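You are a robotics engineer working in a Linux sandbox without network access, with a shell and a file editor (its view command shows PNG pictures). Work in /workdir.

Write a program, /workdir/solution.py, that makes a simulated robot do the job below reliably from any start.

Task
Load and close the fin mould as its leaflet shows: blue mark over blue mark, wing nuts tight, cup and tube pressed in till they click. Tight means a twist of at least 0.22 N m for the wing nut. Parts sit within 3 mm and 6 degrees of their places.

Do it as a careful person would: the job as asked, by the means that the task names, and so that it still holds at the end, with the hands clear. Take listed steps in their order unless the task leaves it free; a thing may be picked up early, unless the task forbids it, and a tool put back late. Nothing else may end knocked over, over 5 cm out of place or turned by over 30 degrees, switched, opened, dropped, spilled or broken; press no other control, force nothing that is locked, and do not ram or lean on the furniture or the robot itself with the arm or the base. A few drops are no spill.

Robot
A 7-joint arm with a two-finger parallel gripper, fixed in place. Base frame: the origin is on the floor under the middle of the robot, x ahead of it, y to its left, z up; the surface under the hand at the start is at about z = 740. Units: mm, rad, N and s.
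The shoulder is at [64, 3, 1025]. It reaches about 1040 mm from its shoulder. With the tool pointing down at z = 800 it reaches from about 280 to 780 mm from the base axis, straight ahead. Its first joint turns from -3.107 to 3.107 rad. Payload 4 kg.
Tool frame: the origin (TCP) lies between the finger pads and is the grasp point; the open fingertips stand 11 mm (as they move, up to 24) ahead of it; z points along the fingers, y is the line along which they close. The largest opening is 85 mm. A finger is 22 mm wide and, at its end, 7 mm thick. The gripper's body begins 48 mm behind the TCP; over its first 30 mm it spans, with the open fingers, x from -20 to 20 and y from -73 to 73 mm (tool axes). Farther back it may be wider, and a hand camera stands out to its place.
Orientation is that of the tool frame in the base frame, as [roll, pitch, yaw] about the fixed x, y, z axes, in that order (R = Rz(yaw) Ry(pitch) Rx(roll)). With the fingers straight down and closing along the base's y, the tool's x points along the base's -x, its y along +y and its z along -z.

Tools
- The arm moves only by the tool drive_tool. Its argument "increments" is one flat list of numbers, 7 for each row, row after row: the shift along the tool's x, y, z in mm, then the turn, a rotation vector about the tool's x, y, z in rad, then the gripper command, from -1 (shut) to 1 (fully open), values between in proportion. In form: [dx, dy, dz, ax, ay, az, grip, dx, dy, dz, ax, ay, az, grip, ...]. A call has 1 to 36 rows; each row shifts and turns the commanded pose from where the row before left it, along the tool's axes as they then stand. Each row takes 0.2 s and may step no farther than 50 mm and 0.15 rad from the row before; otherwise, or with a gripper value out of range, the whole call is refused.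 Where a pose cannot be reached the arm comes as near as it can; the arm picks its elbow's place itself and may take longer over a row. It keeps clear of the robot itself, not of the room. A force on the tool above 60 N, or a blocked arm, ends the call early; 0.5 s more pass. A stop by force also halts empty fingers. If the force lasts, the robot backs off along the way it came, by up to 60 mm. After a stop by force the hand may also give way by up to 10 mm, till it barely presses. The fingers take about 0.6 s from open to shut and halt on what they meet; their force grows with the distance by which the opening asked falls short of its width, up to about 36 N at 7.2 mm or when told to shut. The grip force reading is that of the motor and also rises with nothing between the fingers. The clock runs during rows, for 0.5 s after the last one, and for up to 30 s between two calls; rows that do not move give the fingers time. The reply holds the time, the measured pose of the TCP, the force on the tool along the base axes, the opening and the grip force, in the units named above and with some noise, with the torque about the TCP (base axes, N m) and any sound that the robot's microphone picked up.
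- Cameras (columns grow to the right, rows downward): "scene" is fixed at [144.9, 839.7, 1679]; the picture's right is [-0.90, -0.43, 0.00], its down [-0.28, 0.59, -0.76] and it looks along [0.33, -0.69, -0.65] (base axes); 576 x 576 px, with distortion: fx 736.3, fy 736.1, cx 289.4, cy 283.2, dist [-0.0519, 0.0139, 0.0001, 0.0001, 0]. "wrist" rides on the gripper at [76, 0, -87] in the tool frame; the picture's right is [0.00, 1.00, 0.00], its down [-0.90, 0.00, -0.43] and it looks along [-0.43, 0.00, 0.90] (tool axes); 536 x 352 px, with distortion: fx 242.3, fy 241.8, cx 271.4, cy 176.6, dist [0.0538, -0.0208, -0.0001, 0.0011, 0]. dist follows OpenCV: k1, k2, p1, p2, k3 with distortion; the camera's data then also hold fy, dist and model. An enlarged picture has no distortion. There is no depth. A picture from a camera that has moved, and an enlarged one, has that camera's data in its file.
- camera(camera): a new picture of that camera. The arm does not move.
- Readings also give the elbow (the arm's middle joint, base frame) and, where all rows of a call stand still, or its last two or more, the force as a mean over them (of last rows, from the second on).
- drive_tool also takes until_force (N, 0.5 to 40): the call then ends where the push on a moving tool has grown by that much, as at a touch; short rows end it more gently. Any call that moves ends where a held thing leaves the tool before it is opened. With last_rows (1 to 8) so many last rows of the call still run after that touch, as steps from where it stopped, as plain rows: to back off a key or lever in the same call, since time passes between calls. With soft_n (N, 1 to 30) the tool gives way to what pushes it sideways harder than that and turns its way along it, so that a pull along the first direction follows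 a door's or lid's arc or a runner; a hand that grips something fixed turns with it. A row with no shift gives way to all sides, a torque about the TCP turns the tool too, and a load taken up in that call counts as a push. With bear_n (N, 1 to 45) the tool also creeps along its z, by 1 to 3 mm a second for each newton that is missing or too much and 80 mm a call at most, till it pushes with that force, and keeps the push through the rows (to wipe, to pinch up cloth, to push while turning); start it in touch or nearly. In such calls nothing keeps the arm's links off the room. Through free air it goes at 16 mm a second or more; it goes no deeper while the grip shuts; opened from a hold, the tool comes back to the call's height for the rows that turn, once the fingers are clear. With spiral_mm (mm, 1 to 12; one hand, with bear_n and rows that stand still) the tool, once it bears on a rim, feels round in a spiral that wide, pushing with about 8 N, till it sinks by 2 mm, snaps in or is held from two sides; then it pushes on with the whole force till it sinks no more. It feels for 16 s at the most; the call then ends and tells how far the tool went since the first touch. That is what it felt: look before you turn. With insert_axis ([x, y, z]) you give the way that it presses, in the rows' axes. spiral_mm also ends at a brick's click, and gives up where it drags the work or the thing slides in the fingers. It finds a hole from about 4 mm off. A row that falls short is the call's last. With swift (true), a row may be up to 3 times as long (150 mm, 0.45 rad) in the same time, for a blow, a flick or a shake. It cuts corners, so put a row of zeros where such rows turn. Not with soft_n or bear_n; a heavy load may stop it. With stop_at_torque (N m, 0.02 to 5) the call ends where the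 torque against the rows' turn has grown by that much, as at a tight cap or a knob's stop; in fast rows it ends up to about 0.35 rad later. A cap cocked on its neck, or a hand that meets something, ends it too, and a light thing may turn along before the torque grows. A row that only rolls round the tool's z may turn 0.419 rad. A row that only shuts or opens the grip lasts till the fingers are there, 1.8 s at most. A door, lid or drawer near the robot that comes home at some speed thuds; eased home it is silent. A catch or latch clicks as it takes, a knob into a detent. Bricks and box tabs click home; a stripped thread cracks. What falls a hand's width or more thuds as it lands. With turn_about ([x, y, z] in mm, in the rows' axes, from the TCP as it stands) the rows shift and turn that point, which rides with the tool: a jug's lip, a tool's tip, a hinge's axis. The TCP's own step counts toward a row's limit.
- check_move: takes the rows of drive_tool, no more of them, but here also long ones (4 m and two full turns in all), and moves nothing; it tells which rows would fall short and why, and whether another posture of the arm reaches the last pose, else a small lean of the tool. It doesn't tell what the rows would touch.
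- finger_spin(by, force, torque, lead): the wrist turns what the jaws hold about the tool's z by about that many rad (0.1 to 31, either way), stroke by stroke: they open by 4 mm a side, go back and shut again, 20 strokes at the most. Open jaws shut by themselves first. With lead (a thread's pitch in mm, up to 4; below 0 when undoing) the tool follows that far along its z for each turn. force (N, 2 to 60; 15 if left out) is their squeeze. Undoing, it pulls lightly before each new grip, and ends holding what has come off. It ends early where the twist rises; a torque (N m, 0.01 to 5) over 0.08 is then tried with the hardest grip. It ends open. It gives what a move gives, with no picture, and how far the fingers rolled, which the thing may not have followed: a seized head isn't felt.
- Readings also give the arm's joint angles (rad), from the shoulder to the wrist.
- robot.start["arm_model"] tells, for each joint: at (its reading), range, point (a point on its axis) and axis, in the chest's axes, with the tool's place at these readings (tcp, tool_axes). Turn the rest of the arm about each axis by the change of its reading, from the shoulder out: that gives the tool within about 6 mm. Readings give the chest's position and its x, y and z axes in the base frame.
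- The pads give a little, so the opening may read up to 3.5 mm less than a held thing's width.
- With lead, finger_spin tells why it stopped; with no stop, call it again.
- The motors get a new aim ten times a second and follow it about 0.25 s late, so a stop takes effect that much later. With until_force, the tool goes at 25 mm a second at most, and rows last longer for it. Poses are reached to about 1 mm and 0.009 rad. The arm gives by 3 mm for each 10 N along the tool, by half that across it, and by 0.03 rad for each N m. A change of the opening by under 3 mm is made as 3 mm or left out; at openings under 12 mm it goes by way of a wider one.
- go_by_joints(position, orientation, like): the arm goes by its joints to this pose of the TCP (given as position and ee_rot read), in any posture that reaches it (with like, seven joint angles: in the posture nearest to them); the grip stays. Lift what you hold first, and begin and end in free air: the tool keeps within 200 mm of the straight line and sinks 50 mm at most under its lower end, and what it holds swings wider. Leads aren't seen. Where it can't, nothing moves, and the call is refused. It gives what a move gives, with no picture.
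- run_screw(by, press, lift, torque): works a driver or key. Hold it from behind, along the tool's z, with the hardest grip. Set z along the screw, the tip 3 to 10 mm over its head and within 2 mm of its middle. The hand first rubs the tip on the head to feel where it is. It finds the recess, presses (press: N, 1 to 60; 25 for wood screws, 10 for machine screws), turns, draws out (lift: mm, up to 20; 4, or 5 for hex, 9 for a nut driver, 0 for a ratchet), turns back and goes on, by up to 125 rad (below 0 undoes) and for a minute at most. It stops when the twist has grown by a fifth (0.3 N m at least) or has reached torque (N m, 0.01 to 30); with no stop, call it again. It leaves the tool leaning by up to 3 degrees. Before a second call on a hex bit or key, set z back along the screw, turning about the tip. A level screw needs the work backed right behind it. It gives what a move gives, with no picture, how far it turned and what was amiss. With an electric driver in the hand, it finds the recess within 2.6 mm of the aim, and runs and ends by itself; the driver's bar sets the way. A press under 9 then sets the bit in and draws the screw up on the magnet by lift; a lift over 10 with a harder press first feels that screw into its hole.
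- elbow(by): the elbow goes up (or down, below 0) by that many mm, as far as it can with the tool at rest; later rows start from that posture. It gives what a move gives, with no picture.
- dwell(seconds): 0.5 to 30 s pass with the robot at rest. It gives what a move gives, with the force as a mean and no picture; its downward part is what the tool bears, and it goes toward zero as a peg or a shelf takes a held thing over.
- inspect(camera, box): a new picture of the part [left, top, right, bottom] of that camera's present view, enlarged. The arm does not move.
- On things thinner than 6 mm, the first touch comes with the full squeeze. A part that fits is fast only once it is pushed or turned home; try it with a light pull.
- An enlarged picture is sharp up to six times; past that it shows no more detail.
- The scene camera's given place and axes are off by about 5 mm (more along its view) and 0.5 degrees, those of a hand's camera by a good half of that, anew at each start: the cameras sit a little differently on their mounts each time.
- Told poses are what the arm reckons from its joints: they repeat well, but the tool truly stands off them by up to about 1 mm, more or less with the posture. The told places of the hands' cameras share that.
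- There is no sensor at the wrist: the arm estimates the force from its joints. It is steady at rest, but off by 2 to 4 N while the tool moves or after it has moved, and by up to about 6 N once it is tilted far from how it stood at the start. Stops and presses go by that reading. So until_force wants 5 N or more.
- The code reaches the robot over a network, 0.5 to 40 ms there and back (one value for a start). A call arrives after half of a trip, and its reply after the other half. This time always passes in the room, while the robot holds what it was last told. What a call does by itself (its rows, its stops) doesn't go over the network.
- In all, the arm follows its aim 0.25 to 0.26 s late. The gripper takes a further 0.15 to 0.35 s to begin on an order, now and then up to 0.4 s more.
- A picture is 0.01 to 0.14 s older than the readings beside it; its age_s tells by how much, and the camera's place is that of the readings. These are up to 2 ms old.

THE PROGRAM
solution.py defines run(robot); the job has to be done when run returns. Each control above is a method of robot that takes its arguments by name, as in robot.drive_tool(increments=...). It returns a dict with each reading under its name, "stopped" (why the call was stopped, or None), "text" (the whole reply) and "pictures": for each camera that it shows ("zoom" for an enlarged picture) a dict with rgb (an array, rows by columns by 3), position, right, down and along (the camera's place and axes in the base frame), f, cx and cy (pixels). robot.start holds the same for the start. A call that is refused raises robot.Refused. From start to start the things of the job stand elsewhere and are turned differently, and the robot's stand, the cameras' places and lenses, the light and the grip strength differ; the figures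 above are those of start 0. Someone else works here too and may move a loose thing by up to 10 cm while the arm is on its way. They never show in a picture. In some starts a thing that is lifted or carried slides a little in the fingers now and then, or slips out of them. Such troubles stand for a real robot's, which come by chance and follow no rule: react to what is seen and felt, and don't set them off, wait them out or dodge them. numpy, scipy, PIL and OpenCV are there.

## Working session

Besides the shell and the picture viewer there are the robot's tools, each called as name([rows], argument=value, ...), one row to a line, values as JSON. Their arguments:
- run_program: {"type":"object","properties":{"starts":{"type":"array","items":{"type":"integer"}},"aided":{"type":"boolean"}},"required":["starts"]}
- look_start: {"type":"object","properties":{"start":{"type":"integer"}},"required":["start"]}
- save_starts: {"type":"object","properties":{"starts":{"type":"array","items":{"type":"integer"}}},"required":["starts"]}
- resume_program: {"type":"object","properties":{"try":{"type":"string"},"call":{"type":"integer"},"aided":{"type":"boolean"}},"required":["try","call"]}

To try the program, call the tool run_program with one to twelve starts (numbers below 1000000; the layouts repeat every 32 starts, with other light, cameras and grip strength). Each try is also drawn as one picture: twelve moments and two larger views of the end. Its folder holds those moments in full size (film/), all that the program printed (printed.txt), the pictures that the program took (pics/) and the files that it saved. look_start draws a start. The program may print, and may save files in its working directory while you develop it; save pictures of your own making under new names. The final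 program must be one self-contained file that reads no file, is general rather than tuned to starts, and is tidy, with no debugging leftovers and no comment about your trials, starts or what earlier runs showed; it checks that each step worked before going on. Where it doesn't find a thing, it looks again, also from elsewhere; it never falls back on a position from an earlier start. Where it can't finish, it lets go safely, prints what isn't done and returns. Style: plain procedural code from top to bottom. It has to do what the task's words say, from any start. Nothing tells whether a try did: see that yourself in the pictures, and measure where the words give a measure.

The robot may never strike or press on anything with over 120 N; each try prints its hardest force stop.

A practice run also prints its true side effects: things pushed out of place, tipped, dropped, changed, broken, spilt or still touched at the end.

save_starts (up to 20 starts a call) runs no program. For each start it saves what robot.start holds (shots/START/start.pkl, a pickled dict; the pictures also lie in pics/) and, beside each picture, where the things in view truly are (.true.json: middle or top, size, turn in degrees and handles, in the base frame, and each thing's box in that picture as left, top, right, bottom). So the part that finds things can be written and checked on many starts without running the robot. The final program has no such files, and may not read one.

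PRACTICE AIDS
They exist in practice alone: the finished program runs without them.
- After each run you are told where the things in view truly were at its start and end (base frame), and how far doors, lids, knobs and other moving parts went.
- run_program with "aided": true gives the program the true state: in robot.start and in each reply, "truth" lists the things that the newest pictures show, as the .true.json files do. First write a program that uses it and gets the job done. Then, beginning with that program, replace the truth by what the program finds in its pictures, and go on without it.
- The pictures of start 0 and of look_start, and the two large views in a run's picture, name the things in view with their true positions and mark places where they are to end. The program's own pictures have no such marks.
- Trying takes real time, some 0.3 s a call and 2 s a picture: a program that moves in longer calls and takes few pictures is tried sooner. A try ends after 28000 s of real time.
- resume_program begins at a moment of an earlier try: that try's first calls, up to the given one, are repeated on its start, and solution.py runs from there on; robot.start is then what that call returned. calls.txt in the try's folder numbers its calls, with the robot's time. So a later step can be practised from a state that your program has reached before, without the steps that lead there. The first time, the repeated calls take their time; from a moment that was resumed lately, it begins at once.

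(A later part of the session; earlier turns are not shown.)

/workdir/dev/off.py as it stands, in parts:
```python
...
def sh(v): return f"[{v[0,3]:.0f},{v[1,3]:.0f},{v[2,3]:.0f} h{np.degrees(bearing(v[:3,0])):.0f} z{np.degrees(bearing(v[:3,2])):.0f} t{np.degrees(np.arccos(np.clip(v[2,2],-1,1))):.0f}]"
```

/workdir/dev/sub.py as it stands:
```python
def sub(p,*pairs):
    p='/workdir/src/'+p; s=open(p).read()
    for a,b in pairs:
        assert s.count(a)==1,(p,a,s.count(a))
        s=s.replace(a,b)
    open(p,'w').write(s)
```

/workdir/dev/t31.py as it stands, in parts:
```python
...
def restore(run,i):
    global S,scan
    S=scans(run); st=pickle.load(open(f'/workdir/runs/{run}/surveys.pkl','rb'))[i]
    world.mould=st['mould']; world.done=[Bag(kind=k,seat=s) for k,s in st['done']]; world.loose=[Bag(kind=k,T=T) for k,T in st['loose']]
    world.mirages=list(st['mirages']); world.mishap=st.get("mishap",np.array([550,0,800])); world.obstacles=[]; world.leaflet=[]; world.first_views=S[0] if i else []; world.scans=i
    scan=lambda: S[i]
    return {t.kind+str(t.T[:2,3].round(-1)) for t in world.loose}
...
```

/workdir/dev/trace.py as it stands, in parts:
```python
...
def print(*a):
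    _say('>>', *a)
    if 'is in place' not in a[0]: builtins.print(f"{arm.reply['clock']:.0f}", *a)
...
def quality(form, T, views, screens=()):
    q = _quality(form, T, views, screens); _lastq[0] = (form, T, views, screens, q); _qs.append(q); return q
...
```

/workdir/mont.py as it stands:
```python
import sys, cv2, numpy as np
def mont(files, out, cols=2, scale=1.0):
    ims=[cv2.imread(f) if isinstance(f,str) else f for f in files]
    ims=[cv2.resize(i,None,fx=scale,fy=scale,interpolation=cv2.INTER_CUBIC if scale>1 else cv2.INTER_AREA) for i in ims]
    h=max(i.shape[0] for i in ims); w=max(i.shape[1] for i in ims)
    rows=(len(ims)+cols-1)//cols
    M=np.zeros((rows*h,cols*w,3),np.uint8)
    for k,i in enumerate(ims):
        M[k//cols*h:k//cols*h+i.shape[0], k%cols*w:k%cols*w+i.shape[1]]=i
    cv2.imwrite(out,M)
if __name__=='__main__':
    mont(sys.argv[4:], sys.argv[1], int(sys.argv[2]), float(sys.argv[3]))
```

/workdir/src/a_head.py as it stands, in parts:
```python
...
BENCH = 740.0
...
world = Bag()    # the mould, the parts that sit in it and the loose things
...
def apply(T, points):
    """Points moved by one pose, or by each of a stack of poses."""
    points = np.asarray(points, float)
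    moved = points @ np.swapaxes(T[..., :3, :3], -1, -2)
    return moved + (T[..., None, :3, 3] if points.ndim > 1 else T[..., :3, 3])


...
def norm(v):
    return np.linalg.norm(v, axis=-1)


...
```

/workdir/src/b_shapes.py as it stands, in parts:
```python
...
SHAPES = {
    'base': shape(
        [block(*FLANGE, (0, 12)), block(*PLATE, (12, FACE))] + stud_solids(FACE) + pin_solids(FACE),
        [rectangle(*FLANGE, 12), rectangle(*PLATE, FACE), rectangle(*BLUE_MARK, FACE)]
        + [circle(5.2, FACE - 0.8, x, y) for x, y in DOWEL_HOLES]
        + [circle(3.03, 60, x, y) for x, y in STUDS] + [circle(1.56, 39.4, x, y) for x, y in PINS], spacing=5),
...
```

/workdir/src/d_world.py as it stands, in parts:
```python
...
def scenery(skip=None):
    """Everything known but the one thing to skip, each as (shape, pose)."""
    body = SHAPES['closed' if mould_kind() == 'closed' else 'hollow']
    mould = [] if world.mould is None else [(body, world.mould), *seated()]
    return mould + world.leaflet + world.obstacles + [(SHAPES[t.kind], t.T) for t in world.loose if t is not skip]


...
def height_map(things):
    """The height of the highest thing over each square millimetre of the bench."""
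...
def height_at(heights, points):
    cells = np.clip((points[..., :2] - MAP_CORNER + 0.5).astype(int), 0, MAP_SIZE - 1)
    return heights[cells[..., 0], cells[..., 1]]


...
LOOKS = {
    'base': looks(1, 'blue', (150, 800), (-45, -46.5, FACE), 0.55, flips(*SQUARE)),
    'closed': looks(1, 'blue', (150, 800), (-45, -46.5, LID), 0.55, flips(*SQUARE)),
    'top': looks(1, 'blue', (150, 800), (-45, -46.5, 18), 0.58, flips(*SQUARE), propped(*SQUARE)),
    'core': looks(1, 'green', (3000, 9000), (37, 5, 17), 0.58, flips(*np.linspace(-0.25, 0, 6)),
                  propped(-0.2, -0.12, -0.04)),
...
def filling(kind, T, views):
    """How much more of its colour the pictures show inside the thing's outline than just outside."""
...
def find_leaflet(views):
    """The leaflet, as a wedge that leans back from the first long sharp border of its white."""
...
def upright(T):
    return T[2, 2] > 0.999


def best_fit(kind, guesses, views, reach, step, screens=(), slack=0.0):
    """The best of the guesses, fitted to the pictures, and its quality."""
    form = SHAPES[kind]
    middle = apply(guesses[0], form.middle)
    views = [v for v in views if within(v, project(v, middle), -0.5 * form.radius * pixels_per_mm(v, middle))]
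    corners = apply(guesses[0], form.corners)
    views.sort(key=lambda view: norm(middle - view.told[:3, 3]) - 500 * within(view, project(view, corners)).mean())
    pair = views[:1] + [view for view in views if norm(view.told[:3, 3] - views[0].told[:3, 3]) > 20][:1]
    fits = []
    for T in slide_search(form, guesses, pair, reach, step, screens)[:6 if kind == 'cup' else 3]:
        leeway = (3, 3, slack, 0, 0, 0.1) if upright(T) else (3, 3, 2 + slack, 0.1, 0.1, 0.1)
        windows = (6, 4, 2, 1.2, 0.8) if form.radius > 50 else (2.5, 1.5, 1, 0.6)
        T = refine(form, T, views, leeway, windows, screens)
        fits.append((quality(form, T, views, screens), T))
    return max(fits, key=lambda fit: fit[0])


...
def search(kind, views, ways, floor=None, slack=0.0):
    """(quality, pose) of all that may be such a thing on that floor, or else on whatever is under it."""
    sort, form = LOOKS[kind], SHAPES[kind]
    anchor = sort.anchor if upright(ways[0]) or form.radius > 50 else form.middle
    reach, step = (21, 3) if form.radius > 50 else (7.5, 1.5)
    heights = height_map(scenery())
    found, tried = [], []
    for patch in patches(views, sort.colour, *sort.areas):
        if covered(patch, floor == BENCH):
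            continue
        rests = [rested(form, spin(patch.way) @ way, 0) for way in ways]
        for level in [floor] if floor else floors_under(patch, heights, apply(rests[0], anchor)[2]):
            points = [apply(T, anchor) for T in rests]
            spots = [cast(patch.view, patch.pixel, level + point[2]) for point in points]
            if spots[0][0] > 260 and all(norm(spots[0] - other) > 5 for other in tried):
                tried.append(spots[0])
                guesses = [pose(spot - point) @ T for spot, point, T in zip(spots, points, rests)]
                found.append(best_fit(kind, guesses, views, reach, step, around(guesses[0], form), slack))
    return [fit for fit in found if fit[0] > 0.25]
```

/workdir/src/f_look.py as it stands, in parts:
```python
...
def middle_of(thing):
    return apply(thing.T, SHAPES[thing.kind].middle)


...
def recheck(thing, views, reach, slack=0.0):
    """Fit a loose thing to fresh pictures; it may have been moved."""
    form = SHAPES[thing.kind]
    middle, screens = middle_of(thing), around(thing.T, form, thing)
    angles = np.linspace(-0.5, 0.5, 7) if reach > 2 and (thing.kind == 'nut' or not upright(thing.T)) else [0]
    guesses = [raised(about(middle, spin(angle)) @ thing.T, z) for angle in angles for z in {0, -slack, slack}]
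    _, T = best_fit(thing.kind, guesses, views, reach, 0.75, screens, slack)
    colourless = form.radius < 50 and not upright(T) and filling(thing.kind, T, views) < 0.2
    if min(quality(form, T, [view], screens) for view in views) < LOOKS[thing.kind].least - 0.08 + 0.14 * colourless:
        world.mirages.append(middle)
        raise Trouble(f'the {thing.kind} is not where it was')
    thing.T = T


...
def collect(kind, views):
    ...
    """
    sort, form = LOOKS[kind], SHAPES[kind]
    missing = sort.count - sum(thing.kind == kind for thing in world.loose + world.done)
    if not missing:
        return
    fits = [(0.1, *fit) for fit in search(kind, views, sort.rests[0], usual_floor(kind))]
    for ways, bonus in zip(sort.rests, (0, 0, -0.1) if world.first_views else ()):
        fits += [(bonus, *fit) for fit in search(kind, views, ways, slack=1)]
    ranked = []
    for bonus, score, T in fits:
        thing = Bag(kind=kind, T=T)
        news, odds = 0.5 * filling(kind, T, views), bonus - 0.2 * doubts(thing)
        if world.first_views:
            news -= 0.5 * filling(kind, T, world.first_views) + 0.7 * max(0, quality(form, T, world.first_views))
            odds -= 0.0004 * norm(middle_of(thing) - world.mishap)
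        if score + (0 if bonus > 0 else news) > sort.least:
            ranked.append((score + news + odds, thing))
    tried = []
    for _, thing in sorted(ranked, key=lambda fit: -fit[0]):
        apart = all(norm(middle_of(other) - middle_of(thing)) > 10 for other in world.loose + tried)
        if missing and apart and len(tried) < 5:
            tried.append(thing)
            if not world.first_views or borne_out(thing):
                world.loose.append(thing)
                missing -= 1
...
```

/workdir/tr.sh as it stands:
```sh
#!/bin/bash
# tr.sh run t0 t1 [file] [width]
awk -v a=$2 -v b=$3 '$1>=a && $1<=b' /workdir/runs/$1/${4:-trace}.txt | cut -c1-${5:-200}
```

```bash
cd /workdir && python3 dev/t37.py 021_start8,021_start10,021_start5,021_start17,021_start19 2>&1 | sed 's/np.float[0-9]*(\([-0-9.]*\))/\1/g' | grep -v " t0\] q" | head -50; python3 mont.py v/m.png 4 0.7 runs/021_start8/o00[47]*.jpg runs/021_start10/o02[146]*.jpg
```

```text
start8 15 dowel [589,144,735 h54 z48 t74] q [0.36, 0.35] fill 0.47 err [-0.   1.4 -5.5] 90 
start8 24 dowel [612,170,745 h-103 z-127 t90] q [0.47, 0.5] fill 0.80 err [-0.  -0.2  0.3] 90  hover [0.43, 0.33, 0.46] fill 0.81
start8 35 dowel [437,354,745 h-74 z112 t90] q [0.62, 0.51] fill 0.61 err [ 0.2 -0.2  0.3] 90  hover [0.62, 0.52, 0.6] fill 0.83
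start8 43 dowel [453,382,746 h23 z-65 t90] q [0.5, 0.57] fill 0.82 err [-0.2 -0.2  0.9] 90  hover [0.5, 0.53, 0.62] fill 0.85
start10 15 dowel [440,-87,746 h52 z6 t89] q [0.58, 0.55] fill 0.70 err [0.7 0.9 1.7] 90  hover [0.6, 0.47, 0.58] fill 0.85
start10 26 dowel [448,-258,745 h-18 z-174 t90] q [0.59, 0.53] fill -0.01 err [-0.9  1.   0.2] 90  hover [0.57, 0.51, 0.68] fill 0.38
start10 34 dowel [412,-269,743 h158 z20 t93] q [0.57, 0.5] fill -0.03 err [-1.1  0.6 -2.7] 90 
start10 40 dowel [413,-269,746 h-90 z20 t90] q [0.52, 0.59] fill -0.02 err [0.3 0.1 0.8] 90  hover [0.52, 0.58, 0.62] fill 0.14
start5 15 dowel [614,9,779 h-71 z37 t91] q [0.57, 0.61] fill 0.63 err [-0.6  0.9  0.2] 90  hover [0.59, 0.61, 0.66] fill 0.05
start5 43 bush [584,-77,747 h72 z75 t85] q [0.7, 0.68] fill 0.93 err [0.6 0.6 0.3] 90  hover [0.67, 0.72, 0.74] fill 0.81
start5 48 bush [563,273,747 h-79 z-75 t93] q [0.7, 0.68] fill 1.00 err [-0.   0.2 -0. ] 90  hover [0.71, 0.69, 0.79] fill 0.97
start17 29 dowel [673,-137,746 h1 z-1 t83] q [0.57, 0.63] fill 0.44 err [1.2 2.4 3.4] 90  hover [0.6, 0.59, 0.6] fill 0.76
start17 34 dowel [490,297,745 h-152 z-91 t90] q [0.55, 0.53] fill 0.80 err [0.1 0.3 0.1] 90  hover [0.55, 0.55, 0.65] fill 0.85
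start17 51 bush [434,81,746 h23 z53 t86] q [0.72, 0.66] fill 0.88 err [ 0.4  0.6 -0.5] 90  hover [0.63, 0.67, 0.81] fill 1.00
start19 41 bush [366,-282,747 h-33 z65 t91] q [0.73, 0.68] fill 0.76 err [-0.2 -0.1  0.2] 90  hover [0.7, 0.67, 0.82] fill 0.82
```

View /workdir/v/m.png

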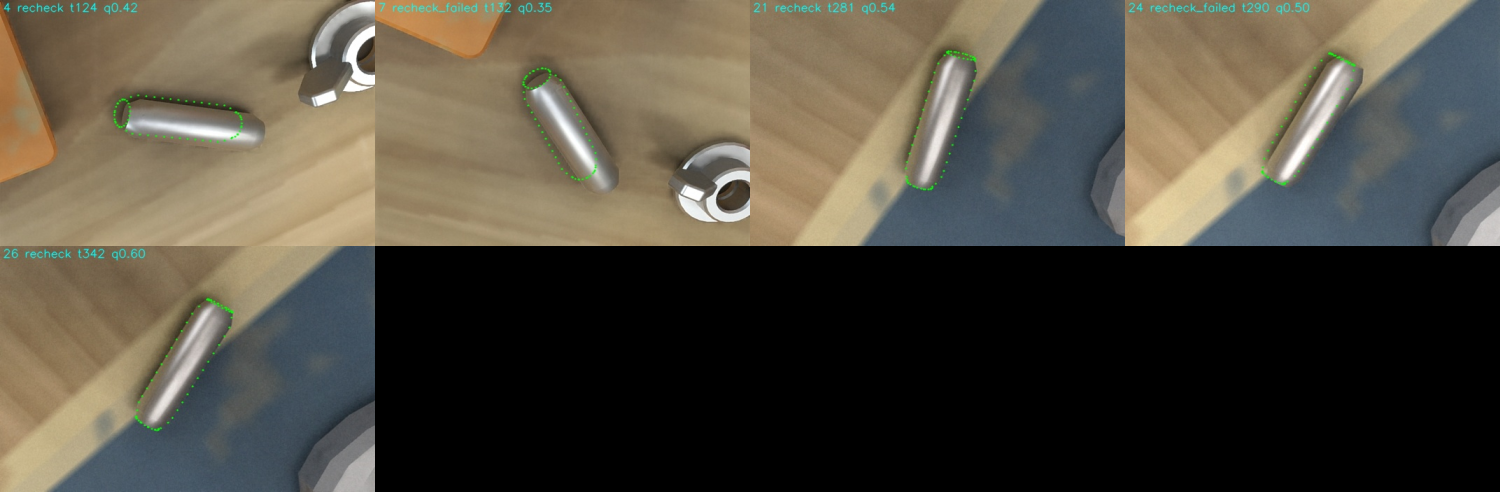

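```bash
cd /workdir && cat > dev/t39.py <<'EOF'
import sys; A=sys.argv; sys.argv=A[:1]
exec(open('/workdir/dev/t31.py').read())
# ranking of fallen candidates near a true place: t39.py run i kind x,y
run,i,kind=A[1],int(A[2]),A[3]; p=np.array(eval(A[4]))
restore(run,i); views=S[i]; world.leaflet=find_leaflet(views); form=SHAPES[kind]
for g,ways in enumerate(LOOKS[kind].rests):
    for q,T in search(kind,views,ways,slack=1):
        if norm(apply(T,form.middle)[:2]-p)<25: print(g,sh(T),apply(T,form.middle).round(1),f'q{q:.2f} fill{filling(kind,T,views):.2f} first{quality(form,T,S[0]):.2f} low{apply(T,form.corners)[:,2].min():.1f}')
EOF
python3 dev/t39.py 021_start8 1 dowel 601,156
```

```text
1 [593,140,746 h45 z56 t87] [602.7 154.9 746.4] q0.46 fill0.54 first0.01 low740.8
2 [590,144,738 h52 z48 t69] [601.2 156.2 744.2] q0.46 fill0.90 first0.01 low734.4
```

```bash
cd /workdir && python3 - <<'EOF'
exec(open('/workdir/dev/sub.py').read())
sub('d_world.py',
("""        fits.append((quality(form, T, views, screens), T))
""","""        sunk = 0 if upright(T) else max(0, BENCH - 2 - apply(T, form.corners)[:, 2].min())
        fits.append((quality(form, T, views, screens) - 0.05 * sunk, T))
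"""))
sub('f_look.py',
("- 0.08 + 0.14 * colourless","- 0.08 + 0.12 * colourless"),
("""    ranked = []
    for bonus""","""    heights = height_map(scenery())
    ranked = []
    for bonus"""),
("""        if score + (0 if bonus > 0 else news) > sort.least:
""","""        buried = height_at(heights, middle_of(thing)) > middle_of(thing)[2] + 5
        if score + (0 if bonus > 0 else news) > sort.least and not buried:
"""))
EOF
python3 dev/t39.py 021_start8 1 dowel 601,156; python3 dev/t12.py 015_start0,019_start7 | sed 's/ h[-0-9]* z[-0-9]* t0\]/]/g' | cut -c1-420; cat > dev/modeC.py <<'EOF'
SKIP_KINDS = ('dowel', 'bush')
EOF
./build.sh dev/trace.py dev/collect.py dev/drops.py dev/modeC.py
```

```text
1 [593,140,746 h45 z56 t87] [602.7 154.9 746.4] q0.46 fill0.54 first0.01 low740.8
2 [611,169,747 h-127 z-129 t64] [601.  156.2 754.7] q0.40 fill0.88 first0.00 low743.5
015_start0 2 scans
[557,44,740] top[606,222,740] core[514,-339,740] cup[616,-185,754 h56 z-13 t89] tube[704,-299,750] block[704,-279,740] nut[626,-282,740] nut[791,-378,740] bush[732,-108,740] bush[785,-184,740] dowel[531,-173,740] dowel[746,21,740] leaflet ['[864,-78,740]'] 8.7s
019_start7 14 scans
[488,143,740] top[480,428,740] core[417,-137,740] cup[518,-242,760 h141 z40 t91] tube[678,-96,750] block[672,-77,740] nut[674,185,740] nut[492,-109,740] bush[517,-172,740] bush[664,121,740] dowel[582,-35,740] dowel[470,-57,740] leaflet ['[782,59,740]'] 15.0s
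1728 solution.py
```

run_program(starts=[3,11,15,16,14,7], aided=true)

```text
start 3: the program ran to its end; ended at 1320 s after 1076 calls; force stops 0; side effects: none; picture: runs/022_start3/film.png
truly, at the start (base frame, mm): fin mould middle [491.0, 72.0, 770.0], turned -91.0 degrees; steel dowel middle [618.0, -44.0, 758.0], turned 29.0 degrees; steel dowel middle [427.0, -137.0, 758.0], turned 36.0 degrees; brass bush middle [628.0, 137.0, 749.0], turned -159.0 degrees; brass bush middle [437.0, -183.0, 749.0], turned 164.0 degrees; green fin core middle [351.0, -129.0, 749.0], turned -89.0 degrees; mould top middle [427.0, 397.0, 764.0], turned 145.0 degrees; wing nut middle [468.0, -97.0, 751.0], turned -9.0 degrees; wing nut middle [353.0, -1.0, 751.0], turned 27.0 degrees; red pouring cup middle [518.0, -210.0, 755.0], turned 22.0 degrees; white vent tube middle [618.0, -208.0, 775.0], turned -99.0 degrees
truly, at the end (base frame, mm): fin mould middle [491.0, 72.0, 770.0], turned -91.0 degrees; steel dowel middle [618.0, -44.0, 758.0], turned 29.0 degrees; steel dowel middle [427.0, -137.0, 758.0], turned 36.0 degrees; brass bush middle [628.0, 137.0, 749.0], turned -159.0 degrees; brass bush middle [437.0, -183.0, 749.0], turned 164.0 degrees; green fin core middle [490.0, 71.0, 774.0], turned -90.0 degrees; mould top middle [492.0, 72.0, 798.0], turned -90.0 degrees; wing nut middle [482.0, -22.0, 803.0], turned -108.0 degrees; wing nut middle [484.0, 166.0, 803.0], turned 109.0 degrees; red pouring cup middle [484.0, 122.0, 804.0], turned -66.0 degrees; white vent tube middle [504.0, 20.0, 809.0], turned 87.0 degrees; drilled block middle [621.0, -190.0, 749.0], turned -99.0 degrees; fin mould leaflet middle [821.0, 109.0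, 873.0], turned -79.0 degrees; zinc anode middle [415.0, -380.0, 748.0], turned -10.0 degrees
truly, parts that move: brown mailer left inner wall turns from 90 (shut) to 0 (open) degrees: 0 at the start, 0 to 0 on the way, 0 at the end; brown mailer left wall top turns from 90 (shut) to 0 (open) degrees: 0 at the start, 0 to 0 on the way, 0 at the end; brown mailer left back ear turns from 90 (shut) to 0 (open) degrees: 0 at the start, 0 to 0 on the way, 0 at the end; brown mailer left lid wing turns from 90 (shut) to 0 (open) degrees: 0 at the start, 0 to 0 on the way, 0 at the end; brown mailer left outer wall turns from 90 (shut) to 0 (open) degrees: -0 at the start, -0 to -0 on the way, -0 at the end
68 At the core: the core was dropped
158 At the top: the top was dropped
281 At the top: the top does not go home
392 At the nut: the nut was dropped
638 At the nut: the nut was dropped
922 At the cup: the cup was dropped
1042 At the tube: the tube was dropped
1171 At the tube: it found no way there; nothing moved
1320 The mould is loaded and closed.

start 11: the program ran to its end; ended at 1155 s after 1025 calls; force stops 1, the hardest at 60 N; side effects: none; picture: runs/022_start11/film.png
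truly, at the start (base frame, mm): fin mould middle [502.0, 8.0, 770.0], turned -88.0 degrees; steel dowel middle [676.0, -17.0, 758.0], turned 72.0 degrees; steel dowel middle [374.0, -62.0, 758.0], turned -118.0 degrees; brass bush middle [477.0, -208.0, 749.0], turned 51.0 degrees; brass bush middle [626.0, 118.0, 749.0], turned -136.0 degrees; green fin core middle [387.0, -325.0, 749.0], turned -40.0 degrees; mould top middle [427.0, 326.0, 764.0], turned 74.0 degrees; wing nut middle [386.0, -219.0, 751.0], turned -81.0 degrees; wing nut middle [668.0, -189.0, 751.0], turned -72.0 degrees; red pouring cup middle [601.0, -363.0, 759.0], turned 3.0 degrees; white vent tube middle [598.0, -267.0, 775.0], turned -93.0 degrees
truly, at the end (base frame, mm): fin mould middle [501.0, 8.0, 770.0], turned -88.0 degrees; steel dowel middle [676.0, -17.0, 758.0], turned 72.0 degrees; steel dowel middle [380.0, -57.0, 745.0], turned -44.0 degrees; brass bush middle [477.0, -208.0, 749.0], turned 51.0 degrees; brass bush middle [626.0, 118.0, 749.0], turned -136.0 degrees; green fin core middle [500.0, 7.0, 774.0], turned -89.0 degrees; mould top middle [501.0, 8.0, 798.0], turned -88.0 degrees; wing nut middle [418.0, -24.0, 751.0], turned -86.0 degrees; wing nut middle [496.0, -86.0, 803.0], turned 78.0 degrees; red pouring cup middle [512.0, -238.0, 755.0], turned 72.0 degrees; white vent tube middle [516.0, -44.0, 809.0], turned -86.0 degrees; drilled block middle [599.0, -249.0, 749.0], turned -93.0 degrees; fin mould leaflet middle [845.0, -49.0, 873.0], turned -83.0 degrees; zinc anode middle [415.0, -430.0, 748.0], turned -10.0 degrees; black cleat middle [535.0, -430.0, 748.0], turned 5.0 degrees
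truly, parts that move: brown mailer left inner wall turns from 90 (shut) to 0 (open) degrees: 0 at the start, 0 to 0 on the way, 0 at the end; brown mailer left wall top turns from 90 (shut) to 0 (open) degrees: 0 at the start, 0 to 0 on the way, 0 at the end; brown mailer left back ear turns from 90 (shut) to 0 (open) degrees: 0 at the start, 0 to 0 on the way, 0 at the end; brown mailer left lid wing turns from 90 (shut) to 0 (open) degrees: 0 at the start, 0 to 0 on the way, 0 at the end; brown mailer left front ear turns from 90 (shut) to 0 (open) degrees: -0 at the start, -0 to -0 on the way, -0 at the end; brown mailer left outer wall turns from 90 (shut) to 0 (open) degrees: -0 at the start, -0 to -0 on the way, -0 at the end; brown mailer lid turns from 90 (shut) to 0 (open) degrees: -0 at the start, -0 to -0 on the way, -0 at the end
62 At the core: the core was dropped
167 At the top: the top was dropped
261 At the nut: the nut was dropped
328 At the nut: the nut cannot be gripped where it is
408 At the nut: the nut is not where it was
478 At the nut: the nut cannot be gripped where it is
500 GIVING UP ON nut
528 At the nut: the nut was dropped
769 At the cup: the cup was dropped
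834 At the cup: it found no way there; nothing moved
917 At the cup: stopped in row 6: the force on the tool passed its limit at 60 N (the readings are from after the stop); the commanded pose is now the measured one
994 At the cup: it found no way there; nothing moved
1034 GIVING UP ON cup
1061 At the tube: the tube was dropped
1155 The mould is loaded and closed.

start 15: the program ran to its end; ended at 1046 s after 817 calls; force stops 0; side effects: none; picture: runs/022_start15/film.png
truly, at the start (base frame, mm): fin mould middle [644.0, 105.0, 770.0], turned -179.0 degrees; steel dowel middle [634.0, -290.0, 758.0], turned -137.0 degrees; steel dowel middle [476.0, 9.0, 758.0], turned 109.0 degrees; brass bush middle [574.0, -259.0, 749.0], turned -90.0 degrees; brass bush middle [504.0, -167.0, 749.0], turned 67.0 degrees; green fin core middle [483.0, -277.0, 749.0], turned 80.0 degrees; mould top middle [667.0, 281.0, 764.0], turned 1.0 degrees; wing nut middle [677.0, -12.0, 751.0], turned 89.0 degrees; wing nut middle [551.0, -155.0, 751.0], turned 128.0 degrees; red pouring cup middle [449.0, -89.0, 755.0], turned -65.0 degrees; white vent tube middle [707.0, -259.0, 775.0], turned -80.0 degrees; zinc anode middle [515.0, -430.0, 748.0], turned -10.0 degrees; black cleat middle [635.0, -430.0, 748.0], turned 5.0 degrees; drilled block middle [704.0, -241.0, 749.0], turned -80.0 degrees; brown mailer left inner wall middle [530.0, -546.0, 741.0], turned to 0.0 degrees (shut 90.0, open 0.0); brown mailer left wall top middle [530.0, -580.0, 741.0], turned to 0.0 degrees (shut 90.0, open 0.0)
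truly, at the end (base frame, mm): fin mould middle [644.0, 105.0, 770.0], turned -179.0 degrees; steel dowel middle [634.0, -290.0, 758.0], turned -137.0 degrees; steel dowel middle [476.0, 9.0, 758.0], turned 109.0 degrees; brass bush middle [574.0, -259.0, 749.0], turned -90.0 degrees; brass bush middle [504.0, -167.0, 749.0], turned 67.0 degrees; mould top middle [643.0, 105.0, 798.0], turned -179.0 degrees; wing nut middle [738.0, 114.0, 803.0], turned 95.0 degrees; wing nut middle [550.0, 112.0, 803.0], turned -87.0 degrees; red pouring cup middle [692.0, 114.0, 804.0], turned 88.0 degrees; white vent tube middle [591.0, 91.0, 809.0], turned 121.0 degrees; fin mould leaflet middle [921.0, 30.0, 873.0], turned -98.0 degrees; drilled block middle [704.0, -241.0, 749.0], turned -80.0 degrees
truly, parts that move: brown mailer left inner wall turns from 90 (shut) to 0 (open) degrees: 0 at the start, 0 to 0 on the way, 0 at the end; brown mailer left wall top turns from 90 (shut) to 0 (open) degrees: 0 at the start, 0 to 0 on the way, 0 at the end; brown mailer left outer wall turns from 90 (shut) to 0 (open) degrees: -0 at the start, -0 to -0 on the way, -0 at the end
75 At the core: the core was dropped
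168 At the top: the top was dropped
254 At the nut: the nut was dropped
473 At the nut: the nut was dropped
732 At the cup: the cup was dropped
898 At the tube: the tube was dropped
1046 The mould is loaded and closed.

start 16: the program ran to its end; ended at 1512 s after 1235 calls; force stops 0; side effects: none; picture: runs/022_start16/film.png
truly, at the start (base frame, mm): fin mould middle [623.0, 107.0, 770.0], turned -165.0 degrees; steel dowel middle [455.0, -32.0, 758.0], turned 117.0 degrees; steel dowel middle [550.0, -254.0, 758.0], turned -82.0 degrees; brass bush middle [439.0, 81.0, 749.0], turned 171.0 degrees; brass bush middle [710.0, -28.0, 749.0], turned 32.0 degrees; green fin core middle [401.0, -143.0, 749.0], turned -83.0 degrees; mould top middle [448.0, 375.0, 764.0], turned 108.0 degrees; wing nut middle [745.0, -133.0, 751.0], turned 54.0 degrees; wing nut middle [534.0, -152.0, 751.0], turned -84.0 degrees; red pouring cup middle [507.0, -228.0, 755.0], turned -174.0 degrees; white vent tube middle [645.0, -139.0, 775.0], turned -86.0 degrees; drilled block middle [644.0, -122.0, 749.0], turned -86.0 degrees; zinc anode middle [465.0, -330.0, 748.0], turned -10.0 degrees
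truly, at the end (base frame, mm): fin mould middle [623.0, 108.0, 770.0], turned -165.0 degrees; steel dowel middle [455.0, -32.0, 758.0], turned 117.0 degrees; steel dowel middle [550.0, -254.0, 758.0], turned -82.0 degrees; brass bush middle [439.0, 81.0, 749.0], turned 171.0 degrees; brass bush middle [710.0, -28.0, 749.0], turned 32.0 degrees; green fin core middle [551.0, -11.0, 756.0], turned -161.0 degrees; mould top middle [624.0, 107.0, 798.0], turned -165.0 degrees; wing nut middle [712.0, 140.0, 803.0], turned 95.0 degrees; wing nut middle [530.0, 91.0, 803.0], turned 94.0 degrees; red pouring cup middle [670.0, 128.0, 804.0], turned -29.0 degrees; white vent tube middle [577.0, 81.0, 809.0], turned -106.0 degrees; drilled block middle [644.0, -122.0, 749.0], turned -86.0 degrees; fin mould leaflet middle [916.0, 77.0, 873.0], turned -86.0 degrees
truly, parts that move: brown mailer left inner wall turns from 90 (shut) to 0 (open) degrees: 0 at the start, 0 to 0 on the way, 0 at the end; brown mailer left wall top turns from 90 (shut) to 0 (open) degrees: 0 at the start, 0 to 0 on the way, 0 at the end; brown mailer left back ear turns from 90 (shut) to 0 (open) degrees: 0 at the start, 0 to 0 on the way, 0 at the end; brown mailer left outer wall turns from 90 (shut) to 0 (open) degrees: -0 at the start, -0 to -0 on the way, -0 at the end; brown mailer left front ear turns from 90 (shut) to 0 (open) degrees: -0 at the start, -0 to -0 on the way, -0 at the end
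77 At the core: the core was dropped
137 At the core: the core cannot be gripped where it is
190 At the core: the core cannot be gripped where it is
241 At the core: the core cannot be gripped where it is
267 GIVING UP ON core
286 At the top: the top was dropped
347 At the top: the top slipped out of the fingers
459 At the nut: the nut was dropped
730 At the nut: the nut was dropped
998 At the cup: the cup was dropped
1115 At the tube: the tube was dropped
1335 At the tube: the tube does not go in
1512 The mould is loaded and closed.

start 14: the program ran to its end; ended at 1375 s after 1149 calls; force stops 0; side effects: none; picture: runs/022_start14/film.png
truly, at the start (base frame, mm): fin mould middle [534.0, 74.0, 770.0], turned -108.0 degrees; steel dowel middle [403.0, -298.0, 758.0], turned 23.0 degrees; steel dowel middle [559.0, -114.0, 758.0], turned 121.0 degrees; brass bush middle [345.0, -136.0, 749.0], turned 95.0 degrees; brass bush middle [459.0, -305.0, 749.0], turned -129.0 degrees; green fin core middle [339.0, -39.0, 749.0], turned 102.0 degrees; mould top middle [477.0, 358.0, 764.0], turned 52.0 degrees; wing nut middle [496.0, -209.0, 751.0], turned 1.0 degrees; wing nut middle [459.0, -101.0, 751.0], turned -153.0 degrees; red pouring cup middle [579.0, -294.0, 759.0], turned -32.0 degrees; white vent tube middle [605.0, -198.0, 775.0], turned -90.0 degrees; drilled block middle [605.0, -180.0, 749.0], turned -90.0 degrees; zinc anode middle [415.0, -380.0, 748.0], turned -10.0 degrees; black cleat middle [535.0, -380.0, 748.0], turned 5.0 degrees; fin mould leaflet middle [804.0, 54.0, 873.0], turned -77.0 degrees
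truly, at the end (base frame, mm): fin mould middle [534.0, 74.0, 770.0], turned -108.0 degrees; steel dowel middle [403.0, -298.0, 758.0], turned 23.0 degrees; brass bush middle [345.0, -136.0, 749.0], turned 95.0 degrees; mould top middle [533.0, 75.0, 798.0], turned -108.0 degrees; red pouring cup middle [541.0, 125.0, 804.0], turned 19.0 degrees; white vent tube middle [562.0, 297.0, 746.0], turned -112.0 degrees
truly, parts that move: brown mailer left inner wall turns from 90 (shut) to 0 (open) degrees: 0 at the start, 0 to 0 on the way, 0 at the end; brown mailer left wall top turns from 90 (shut) to 0 (open) degrees: 0 at the start, 0 to 0 on the way, 0 at the end; brown mailer left back ear turns from 90 (shut) to 0 (open) degrees: 0 at the start, 0 to 0 on the way, 0 at the end; brown mailer left outer wall turns from 90 (shut) to 0 (open) degrees: -0 at the start, -0 to -0 on the way, -0 at the end
70 At the core: the core was dropped
160 At the top: the top was dropped
260 At the nut: the nut was dropped
315 At the nut: the nut is not where it was
416 At the nut: the nut cannot be gripped where it is
480 At the nut: the nut cannot be gripped where it is
521 GIVING UP ON nut
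537 At the nut: the nut cannot be gripped where it is
588 At the nut: the nut was dropped
878 At the cup: the cup was dropped
1012 At the tube: the tube was dropped
1096 At the tube: the tube is not in its seat
1230 At the tube: it found no way there; nothing moved
1328 At the tube: it found no way there; nothing moved
1372 GIVING UP ON tube
1375 The mould is loaded and closed.

start 7: the program ran to its end; ended at 1164 s after 937 calls; force stops 0; side effects: none; picture: runs/022_start7/film.png
truly, at the start (base frame, mm): fin mould middle [489.0, 144.0, 770.0], turned 81.0 degrees; steel dowel middle [471.0, -56.0, 758.0], turned 12.0 degrees; steel dowel middle [582.0, -34.0, 758.0], turned 124.0 degrees; brass bush middle [663.0, 122.0, 749.0], turned 141.0 degrees; brass bush middle [518.0, -171.0, 749.0], turned -140.0 degrees; green fin core middle [418.0, -184.0, 749.0], turned -91.0 degrees; mould top middle [480.0, 428.0, 764.0], turned -101.0 degrees; wing nut middle [493.0, -108.0, 751.0], turned 115.0 degrees; wing nut middle [673.0, 186.0, 751.0], turned 99.0 degrees; red pouring cup middle [534.0, -229.0, 755.0], turned 129.0 degrees; white vent tube middle [678.0, -95.0, 775.0], turned -72.0 degrees; drilled block middle [673.0, -78.0, 749.0], turned -72.0 degrees
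truly, at the end (base frame, mm): fin mould middle [483.0, 142.0, 770.0], turned 81.0 degrees; steel dowel middle [471.0, -56.0, 758.0], turned 12.0 degrees; steel dowel middle [582.0, -34.0, 758.0], turned 124.0 degrees; brass bush middle [663.0, 122.0, 749.0], turned 141.0 degrees; brass bush middle [518.0, -171.0, 749.0], turned -140.0 degrees; mould top middle [482.0, 142.0, 798.0], turned 81.0 degrees; wing nut middle [477.0, 48.0, 803.0], turned -82.0 degrees; wing nut middle [505.0, 234.0, 803.0], turned -81.0 degrees; red pouring cup middle [482.0, 91.0, 804.0], turned 81.0 degrees; white vent tube middle [477.0, 195.0, 809.0], turned -1.0 degrees; drilled block middle [673.0, -78.0, 749.0], turned -72.0 degrees
truly, parts that move: brown mailer left inner wall turns from 90 (shut) to 0 (open) degrees: 0 at the start, 0 to 0 on the way, 0 at the end; brown mailer left wall top turns from 90 (shut) to 0 (open) degrees: 0 at the start, 0 to 0 on the way, 0 at the end; brown mailer left outer wall turns from 90 (shut) to 0 (open) degrees: -0 at the start, -0 to -0 on the way, -0 at the end; brown mailer left back ear turns from 90 (shut) to 0 (open) degrees: 0 at the start, 0 to 0 on the way, 0 at the end; brown mailer left front ear turns from 90 (shut) to 0 (open) degrees: -0 at the start, -0 to -0 on the way, -0 at the end
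67 At the core: the core was dropped
153 At the top: the top was dropped
242 At the nut: the nut was dropped
490 At the nut: the nut was dropped
770 At the cup: the cup was dropped
895 At the tube: the tube was dropped
1007 At the tube: the tube is not in its seat
1164 The mould is loaded and closed.
```

```bash
cd /workdir; F="aim|measure_load|fit_mould|survey|borne|recheck"; ./tr.sh 022_start11 769 1000 trace 330 | grep -v -E "$F" | sed -E 's/out of reach, approached as far as the arm can//; s/\(1 is at the shoulder\)//; s/take\(.*\) -> /take -> /' | cut -c1-210; echo;  ./tr.sh 022_start3 1090 1175 trace 330 | grep -v -E "$F" | sed -E 's/out of reach, approached as far as the arm can//; s/\(1 is at the shoulder\)//; s/take\(.*\) -> /take -> /' | cut -c1-210
```

```text
 778.1 unwind() -> None 
 806.5 find_in_seat(cup) -> None q-0.03 n123 #64
 810.9 plan_move(cup[533.6,-243.5,755.1 h64 t89.3],..,False,0) -> way(c2.65 w31.6 o45.6 pick[497.4,-232.2,766.5 h163 t45.7] place[491.7,69.3,821.8 h-88 t45.0]) 
 822.0   lower(39.42,7,5) -> False [496.4,-232.1,767.4 h163 t45.6] F[-0.4, -1.4, -0.8] Tz-0.07 w46.0 q[ 0.6  1.1 -0.5]
 826.8 take -> None [497.8,-232.7,794.4 h163 t45.6] F[-1.5, -0.8, -1.7] Tz-0.2 w32.0 q[ 0.6  1.1 -0.5]
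 831.1 !! : row 19 (row 19: joint 5, 7 at its end ; short by 8.0 mm and 0.105 rad) [504.5,-74.7,860.6 h23 t39.6] F[-0.2, -0.3, -1.8] Tz0.02 w32.0 q[ 1.  -0.2 -3. ]
 834.2 >> At the cup: it found no way there; nothing moved
 844.3   lower(12,6) -> False [497.8,-232.2,767.3 h163 t46.2] F[-0.6, -1.0, 2.4] Tz-0.07 w32.0 q[ 1.2  1.6 -1. ]
 847.4 put_down([533.8,-243.3,755.8 h16 t89.3]) -> None 
 860.1 unwind() -> None 
 883.0 find_in_seat(cup) -> None q0.01 n123 #71
 887.2 plan_move(cup[534.0,-243.4,755.4 h62 t89.5],..,False,4) -> way(c2.98 w31.6 o45.6 pick[497.8,-232.0,766.8 h162 t45.5] place[583.1,283.6,777.8 h105 t45.0]) VIA
 904.3   lower(39.07,7,5) -> False [497.5,-231.6,767.3 h165 t45.5] F[-1.1, -1.7, 0.0] Tz0.19 w45.2 q[ 0.6  1.1 -0.4]
 910.4 take -> None [497.0,-232.1,794.5 h165 t45.4] F[0.4, -2.8, -2.3] Tz0.07 w32.0 q[ 0.6  1.  -0.4]
 915.7   !! : row 24 (row 24: joint 5, 7 at its end ; short by 9.0 mm and 0.105 rad) [553.2,-18.8,841.3 h9 t11.2] F[1.0, -2.3, -1.2] Tz0.05 w32.0 q[ 0.1 -0.5 -3.1]
 917.2   !! stops so far: 1, the hardest at 60 N | stopped in row 6: the force on the tool passed its limit at 60 N (the readings are from after the stop); the commanded pose is now the measured one [569.3,11.4
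 917.2 >> At the cup: stopped in row 6: the force on the tool passed its limit at 60 N (the readings are from after the stop); the commanded pose is now the measured one
 924.1   !! stops so far: 1, the hardest at 60 N [498.6,-232.2,780.0 h165 t45.6] F[-0.9, -0.2, -0.3] Tz0.03 w31.2 q[ 0.8  1.1 -0.6]
 925.3   !! stops so far: 1, the hardest at 60 N [497.6,-231.3,778.1 h165 t45.6] F[-1.0, -0.3, -0.1] Tz-0.08 w31.2 q[ 0.8  1.2 -0.6]
 926.2   !! stops so far: 1, the hardest at 60 N [498.1,-231.6,776.8 h165 t45.1] F[-1.2, -0.3, -0.1] Tz-0.12 w31.2 q[ 0.8  1.1 -0.6]
 927.5     !! stops so far: 1, the hardest at 60 N [498.3,-231.5,765.9 h165 t45.2] F[-0.2, -1.0, 2.2] Tz-0.03 w31.2 q[ 0.7  1.2 -0.6]
 927.5   lower(12,6) -> False [498.3,-231.5,765.9 h165 t45.2] F[-0.2, -1.0, 2.2] Tz-0.03 w31.2 q[ 0.7  1.2 -0.6]
 928.6   !! stops so far: 1, the hardest at 60 N [497.8,-231.7,764.8 h165 t45.2] F[0.0, -1.0, -0.2] Tz0.08 w40.0 q[ 0.7  1.2 -0.6]
 929.9   !! stops so far: 1, the hardest at 60 N [497.8,-231.6,795.0 h165 t45.2] F[-0.5, -0.6, -0.7] Tz-0.02 w40.0 q[ 0.8  1.1 -0.6]
 929.9 put_down([534.1,-243.3,755.8 h-95 t89.5]) -> None 
 931.6 !! stops so far: 1, the hardest at 60 N [497.8,-231.9,870.3 h165 t45.2] F[-0.5, -2.2, -1.4] Tz0.16 w40.0 q[ 0.8  0.8 -0.7]
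 932.9   !! stops so far: 1, the hardest at 60 N [497.6,-232.0,939.7 h165 t45.2] F[-0.7, -1.8, -1.8] Tz0.13 w40.0 q[ 0.8  0.5 -0.9]
 933.8   !! stops so far: 1, the hardest at 60 N [497.6,-231.8,939.9 h165 t45.2] F[-0.9, -1.7, -1.4] Tz0.14 w40.0 q[ 0.8  0.5 -0.9]
 941.5   !! stops so far: 1, the hardest at 60 N [519.8,0.4,1000.1 h90 t0.3] F[0.4, -1.8, -0.6] Tz0.07 w40.0 q[-0.   1.2  1.6]
 941.5 unwind() -> None 
 943.0   !! stops so far: 1, the hardest at 60 N [519.8,0.4,1000.1 h90 t0.3] F[0.4, -1.8, -0.5] Tz0.08 w85.2 q[-0.   1.2  1.6]
 948.7   !! stops so far: 1, the hardest at 60 N [502.0,460.0,988.3 h-90 t0.4] F[0.8, -1.1, -1.6] Tz0.13 w85.2 q[ 0.5  1.6 -2.2]
 950.3   !! stops so far: 1, the hardest at 60 N [536.0,344.1,990.1 h-90 t0.3] F[0.0, -1.4, 0.5] Tz0.09 w85.2 q[ 0.5  1.5 -2. ]
 951.7   !! stops so far: 1, the hardest at 60 N [534.8,230.1,990.2 h-90 t0.1] F[-0.7, -0.1, 0.6] Tz0.22 w85.2 q[ 0.6  1.4 -1.8]
 953.0   !! stops so far: 1, the hardest at 60 N [534.5,115.3,990.3 h-90 t0.3] F[0.0, -0.8, -1.2] Tz0.08 w85.2 q[ 0.6  1.3 -1.6]
 954.4   !! stops so far: 1, the hardest at 60 N [535.3,-0.4,990.2 h-90 t0.2] F[0.5, -1.2, -0.2] Tz-0.07 w85.2 q[ 0.6  1.3 -1.3]
 955.8   !! stops so far: 1, the hardest at 60 N [535.0,-114.3,990.1 h-90 t0.3] F[0.6, 0.2, -1.3] Tz0.07 w85.2 q[ 0.6  1.3 -1.1]
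 957.2   !! stops so far: 1, the hardest at 60 N [535.1,-230.5,989.9 h-90 t0.2] F[0.8, -0.3, -2.6] Tz0.24 w85.2 q[ 0.6  1.4 -0.8]
 958.5   !! stops so far: 1, the hardest at 60 N [534.6,-345.0,989.4 h-90 t0.1] F[-0.6, -0.8, -1.0] Tz-0.07 w85.2 q[ 0.6  1.5 -0.7]
 959.9   !! stops so far: 1, the hardest at 60 N [504.9,-460.4,989.4 h-90 t0.1] F[0.6, -0.6, 0.1] Tz0.01 w85.2 q[ 0.6  1.6 -0.6]
 964.9   !! stops so far: 1, the hardest at 60 N [455.0,16.4,904.1 h-30 t0.2] F[-0.5, -2.0, 1.3] Tz0.17 w85.2 q[ 0.3  0.9 -0.4]
 966.3   !! stops so far: 1, the hardest at 60 N [495.2,113.4,904.4 h-15 t0.2] F[0.1, -0.8, 0.6] Tz0.13 w85.2 q[ 0.2  1.  -0.4]
 966.3 find_in_seat(cup) -> None q0.07 n123 #78
 969.4 !! stops so far: 1, the hardest at 60 N [456.4,-254.2,847.4 h-60 t0.5] F[1.1, -0.6, 0.8] Tz0.15 w85.2 q[ 0.4  0.9 -0.2]
 971.2 !! stops so far: 1, the hardest at 60 N [527.8,-182.6,849.8 h-30 t0.3] F[0.5, -0.7, -1.9] Tz0.17 w85.2 q[0.3 0.9 0.1]
 971.2 plan_move(cup[531.1,-244.4,755.4 h-107 t89.9],..,False,0) -> way(c2.51 w31.6 o45.6 pick[495.2,-232.4,767.1 h162 t45.1] place[491.1,69.5,821.8 h-88 t45.0]) 
 979.4   !! stops so far: 1, the hardest at 60 N [495.2,-233.3,806.3 h162 t45.5] F[-1.1, -1.5, -0.3] Tz0.26 w45.2 q[ 0.6  1.  -0.5]
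 980.1   !! stops so far: 1, the hardest at 60 N [495.4,-233.2,806.3 h162 t45.5] F[-1.3, -1.7, -0.2] Tz0.27 w45.2 q[ 0.6  1.  -0.5]
 981.0   !! stops so far: 1, the hardest at 60 N [495.1,-233.2,806.8 h159 t45.2] F[-1.5, -2.5, -1.7] Tz0.29 w45.2 q[ 0.6  1.  -0.5]
 983.1     !! stops so far: 1, the hardest at 60 N [494.8,-233.4,767.3 h159 t45.2] F[0.8, -2.2, -0.2] Tz0.13 w45.2 q[ 0.5  1.1 -0.5]
 983.1   lower(39.26,7,5) -> False [494.8,-233.4,767.3 h159 t45.2] F[0.8, -2.2, -0.2] Tz0.13 w45.2 q[ 0.5  1.1 -0.5]
 984.9   !! stops so far: 1, the hardest at 60 N [494.7,-233.3,767.4 h159 t45.2] F[1.0, -2.1, 0.3] Tz0.15 w32.0 q[ 0.5  1.1 -0.5]
 986.3   !! stops so far: 1, the hardest at 60 N [494.9,-233.2,794.1 h159 t45.2] F[-3.0, -2.1, -1.3] Tz0.06 w32.0 q[ 0.5  1.  -0.5]
 986.3 take -> None [494.9,-233.2,794.1 h159 t45.2] F[-3.0, -2.1, -1.3] Tz0.06 w32.0 q[ 0.5  1.  -0.5]
 990.6 !! : row 19 (row 19: joint 5, 7 at its end ; short by 8.0 mm and 0.105 rad) | stops so far: 1, the hardest at 60 N [503.4,-75.5,862.3 h22 t38.8] F[-2.1, -0.1, -1.4] Tz0.01 w32.0 q[ 1.  -0.2 -3. ]
 991.5 !! stops so far: 1, the hardest at 60 N [500.0,-81.1,856.2 h22 t38.8] F[-1.9, 0.2, 0.5] Tz0.2 w32.0 q[ 1.  -0.2 -3. ]
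 992.8   !! stops so far: 1, the hardest at 60 N [499.9,-80.8,940.5 h22 t38.8] F[0.9, -1.3, -1.0] Tz-0.02 w32.0 q[ 1.2 -0.4 -3. ]
 993.7   !! stops so far: 1, the hardest at 60 N [499.8,-80.9,940.3 h22 t38.8] F[0.9, -1.3, -0.9] Tz-0.04 w32.0 q[ 1.2 -0.4 -3. ]
 993.7 >> At the cup: it found no way there; nothing moved
 998.7   !! stops so far: 1, the hardest at 60 N [494.7,-233.2,781.2 h159 t45.0] F[0.4, -0.8, 1.1] Tz0.0 w32.0 q[ 1.2  1.5 -1. ]
 999.8   !! stops so far: 1, the hardest at 60 N [495.1,-232.7,777.5 h159 t45.0] F[0.5, 0.0, 0.9] Tz-0.26 w32.0 q[ 1.2  1.5 -1. ]

1090.8 find_in_seat(tube) -> None q0.13 n69 #100
1093.9 plan_move(tube[525.5,1.9,799.4 h-59 t89.3],..,False,0) -> way(c6.80 w50 o64 pick[532.5,27.8,816.3 h5 t0.7] place[452.6,300.7,764.0 h35 t0.7]) VIA
1120.8   lower(28.34,7,5) -> False [532.2,28.5,816.6 h5 t0.8] F[-1.5, 1.2, -0.8] Tz0.05 w64.0 q[0.1 0.8 0.1]
1127.4 take -> None [532.3,27.8,833.1 h5 t0.3] F[-0.9, 0.2, -0.9] Tz-0.02 w50.4 q[0.1 0.8 0.1]
1138.1   lower(12,6) -> True [453.1,299.7,764.5 h37 t0.4] F[-0.9, 0.9, -0.4] Tz0.07 w50.4 q[ 0.   0.7 -0. ]
1140.5 put_down([459.5,274.6,747.1 h35 t89.3]) -> None 
1143.1 plan_move(tube[460.4,274.3,746.9 h35 t89.7],..,False,-1) -> way(c2.50 w13 o27 pick[431.9,315.0,767.6 h125 t45.3] place[493.0,2.2,833.6 h59 t45.0]) 
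1152.7   lower(20.48,7,5) -> False [431.9,315.4,767.5 h126 t45.1] F[-1.3, 1.6, -1.1] Tz-0.03 w27.2 q[0.  1.2 0.6]
1158.3 take -> None [431.6,315.1,777.0 h125 t45.0] F[-1.5, 1.5, -3.5] Tz-0.21 w12.8 q[0.  1.2 0.6]
1164.7 !! : row 24 (row 24: joint 7 at its end ; short by 7.0 mm and 0.122 rad) [494.5,148.3,863.9 h-76 t28.8] F[-1.1, 1.1, -1.1] Tz-0.2 w12.8 q[-0.5  0.4  3. ]
1171.0 >> At the tube: it found no way there; nothing moved
```

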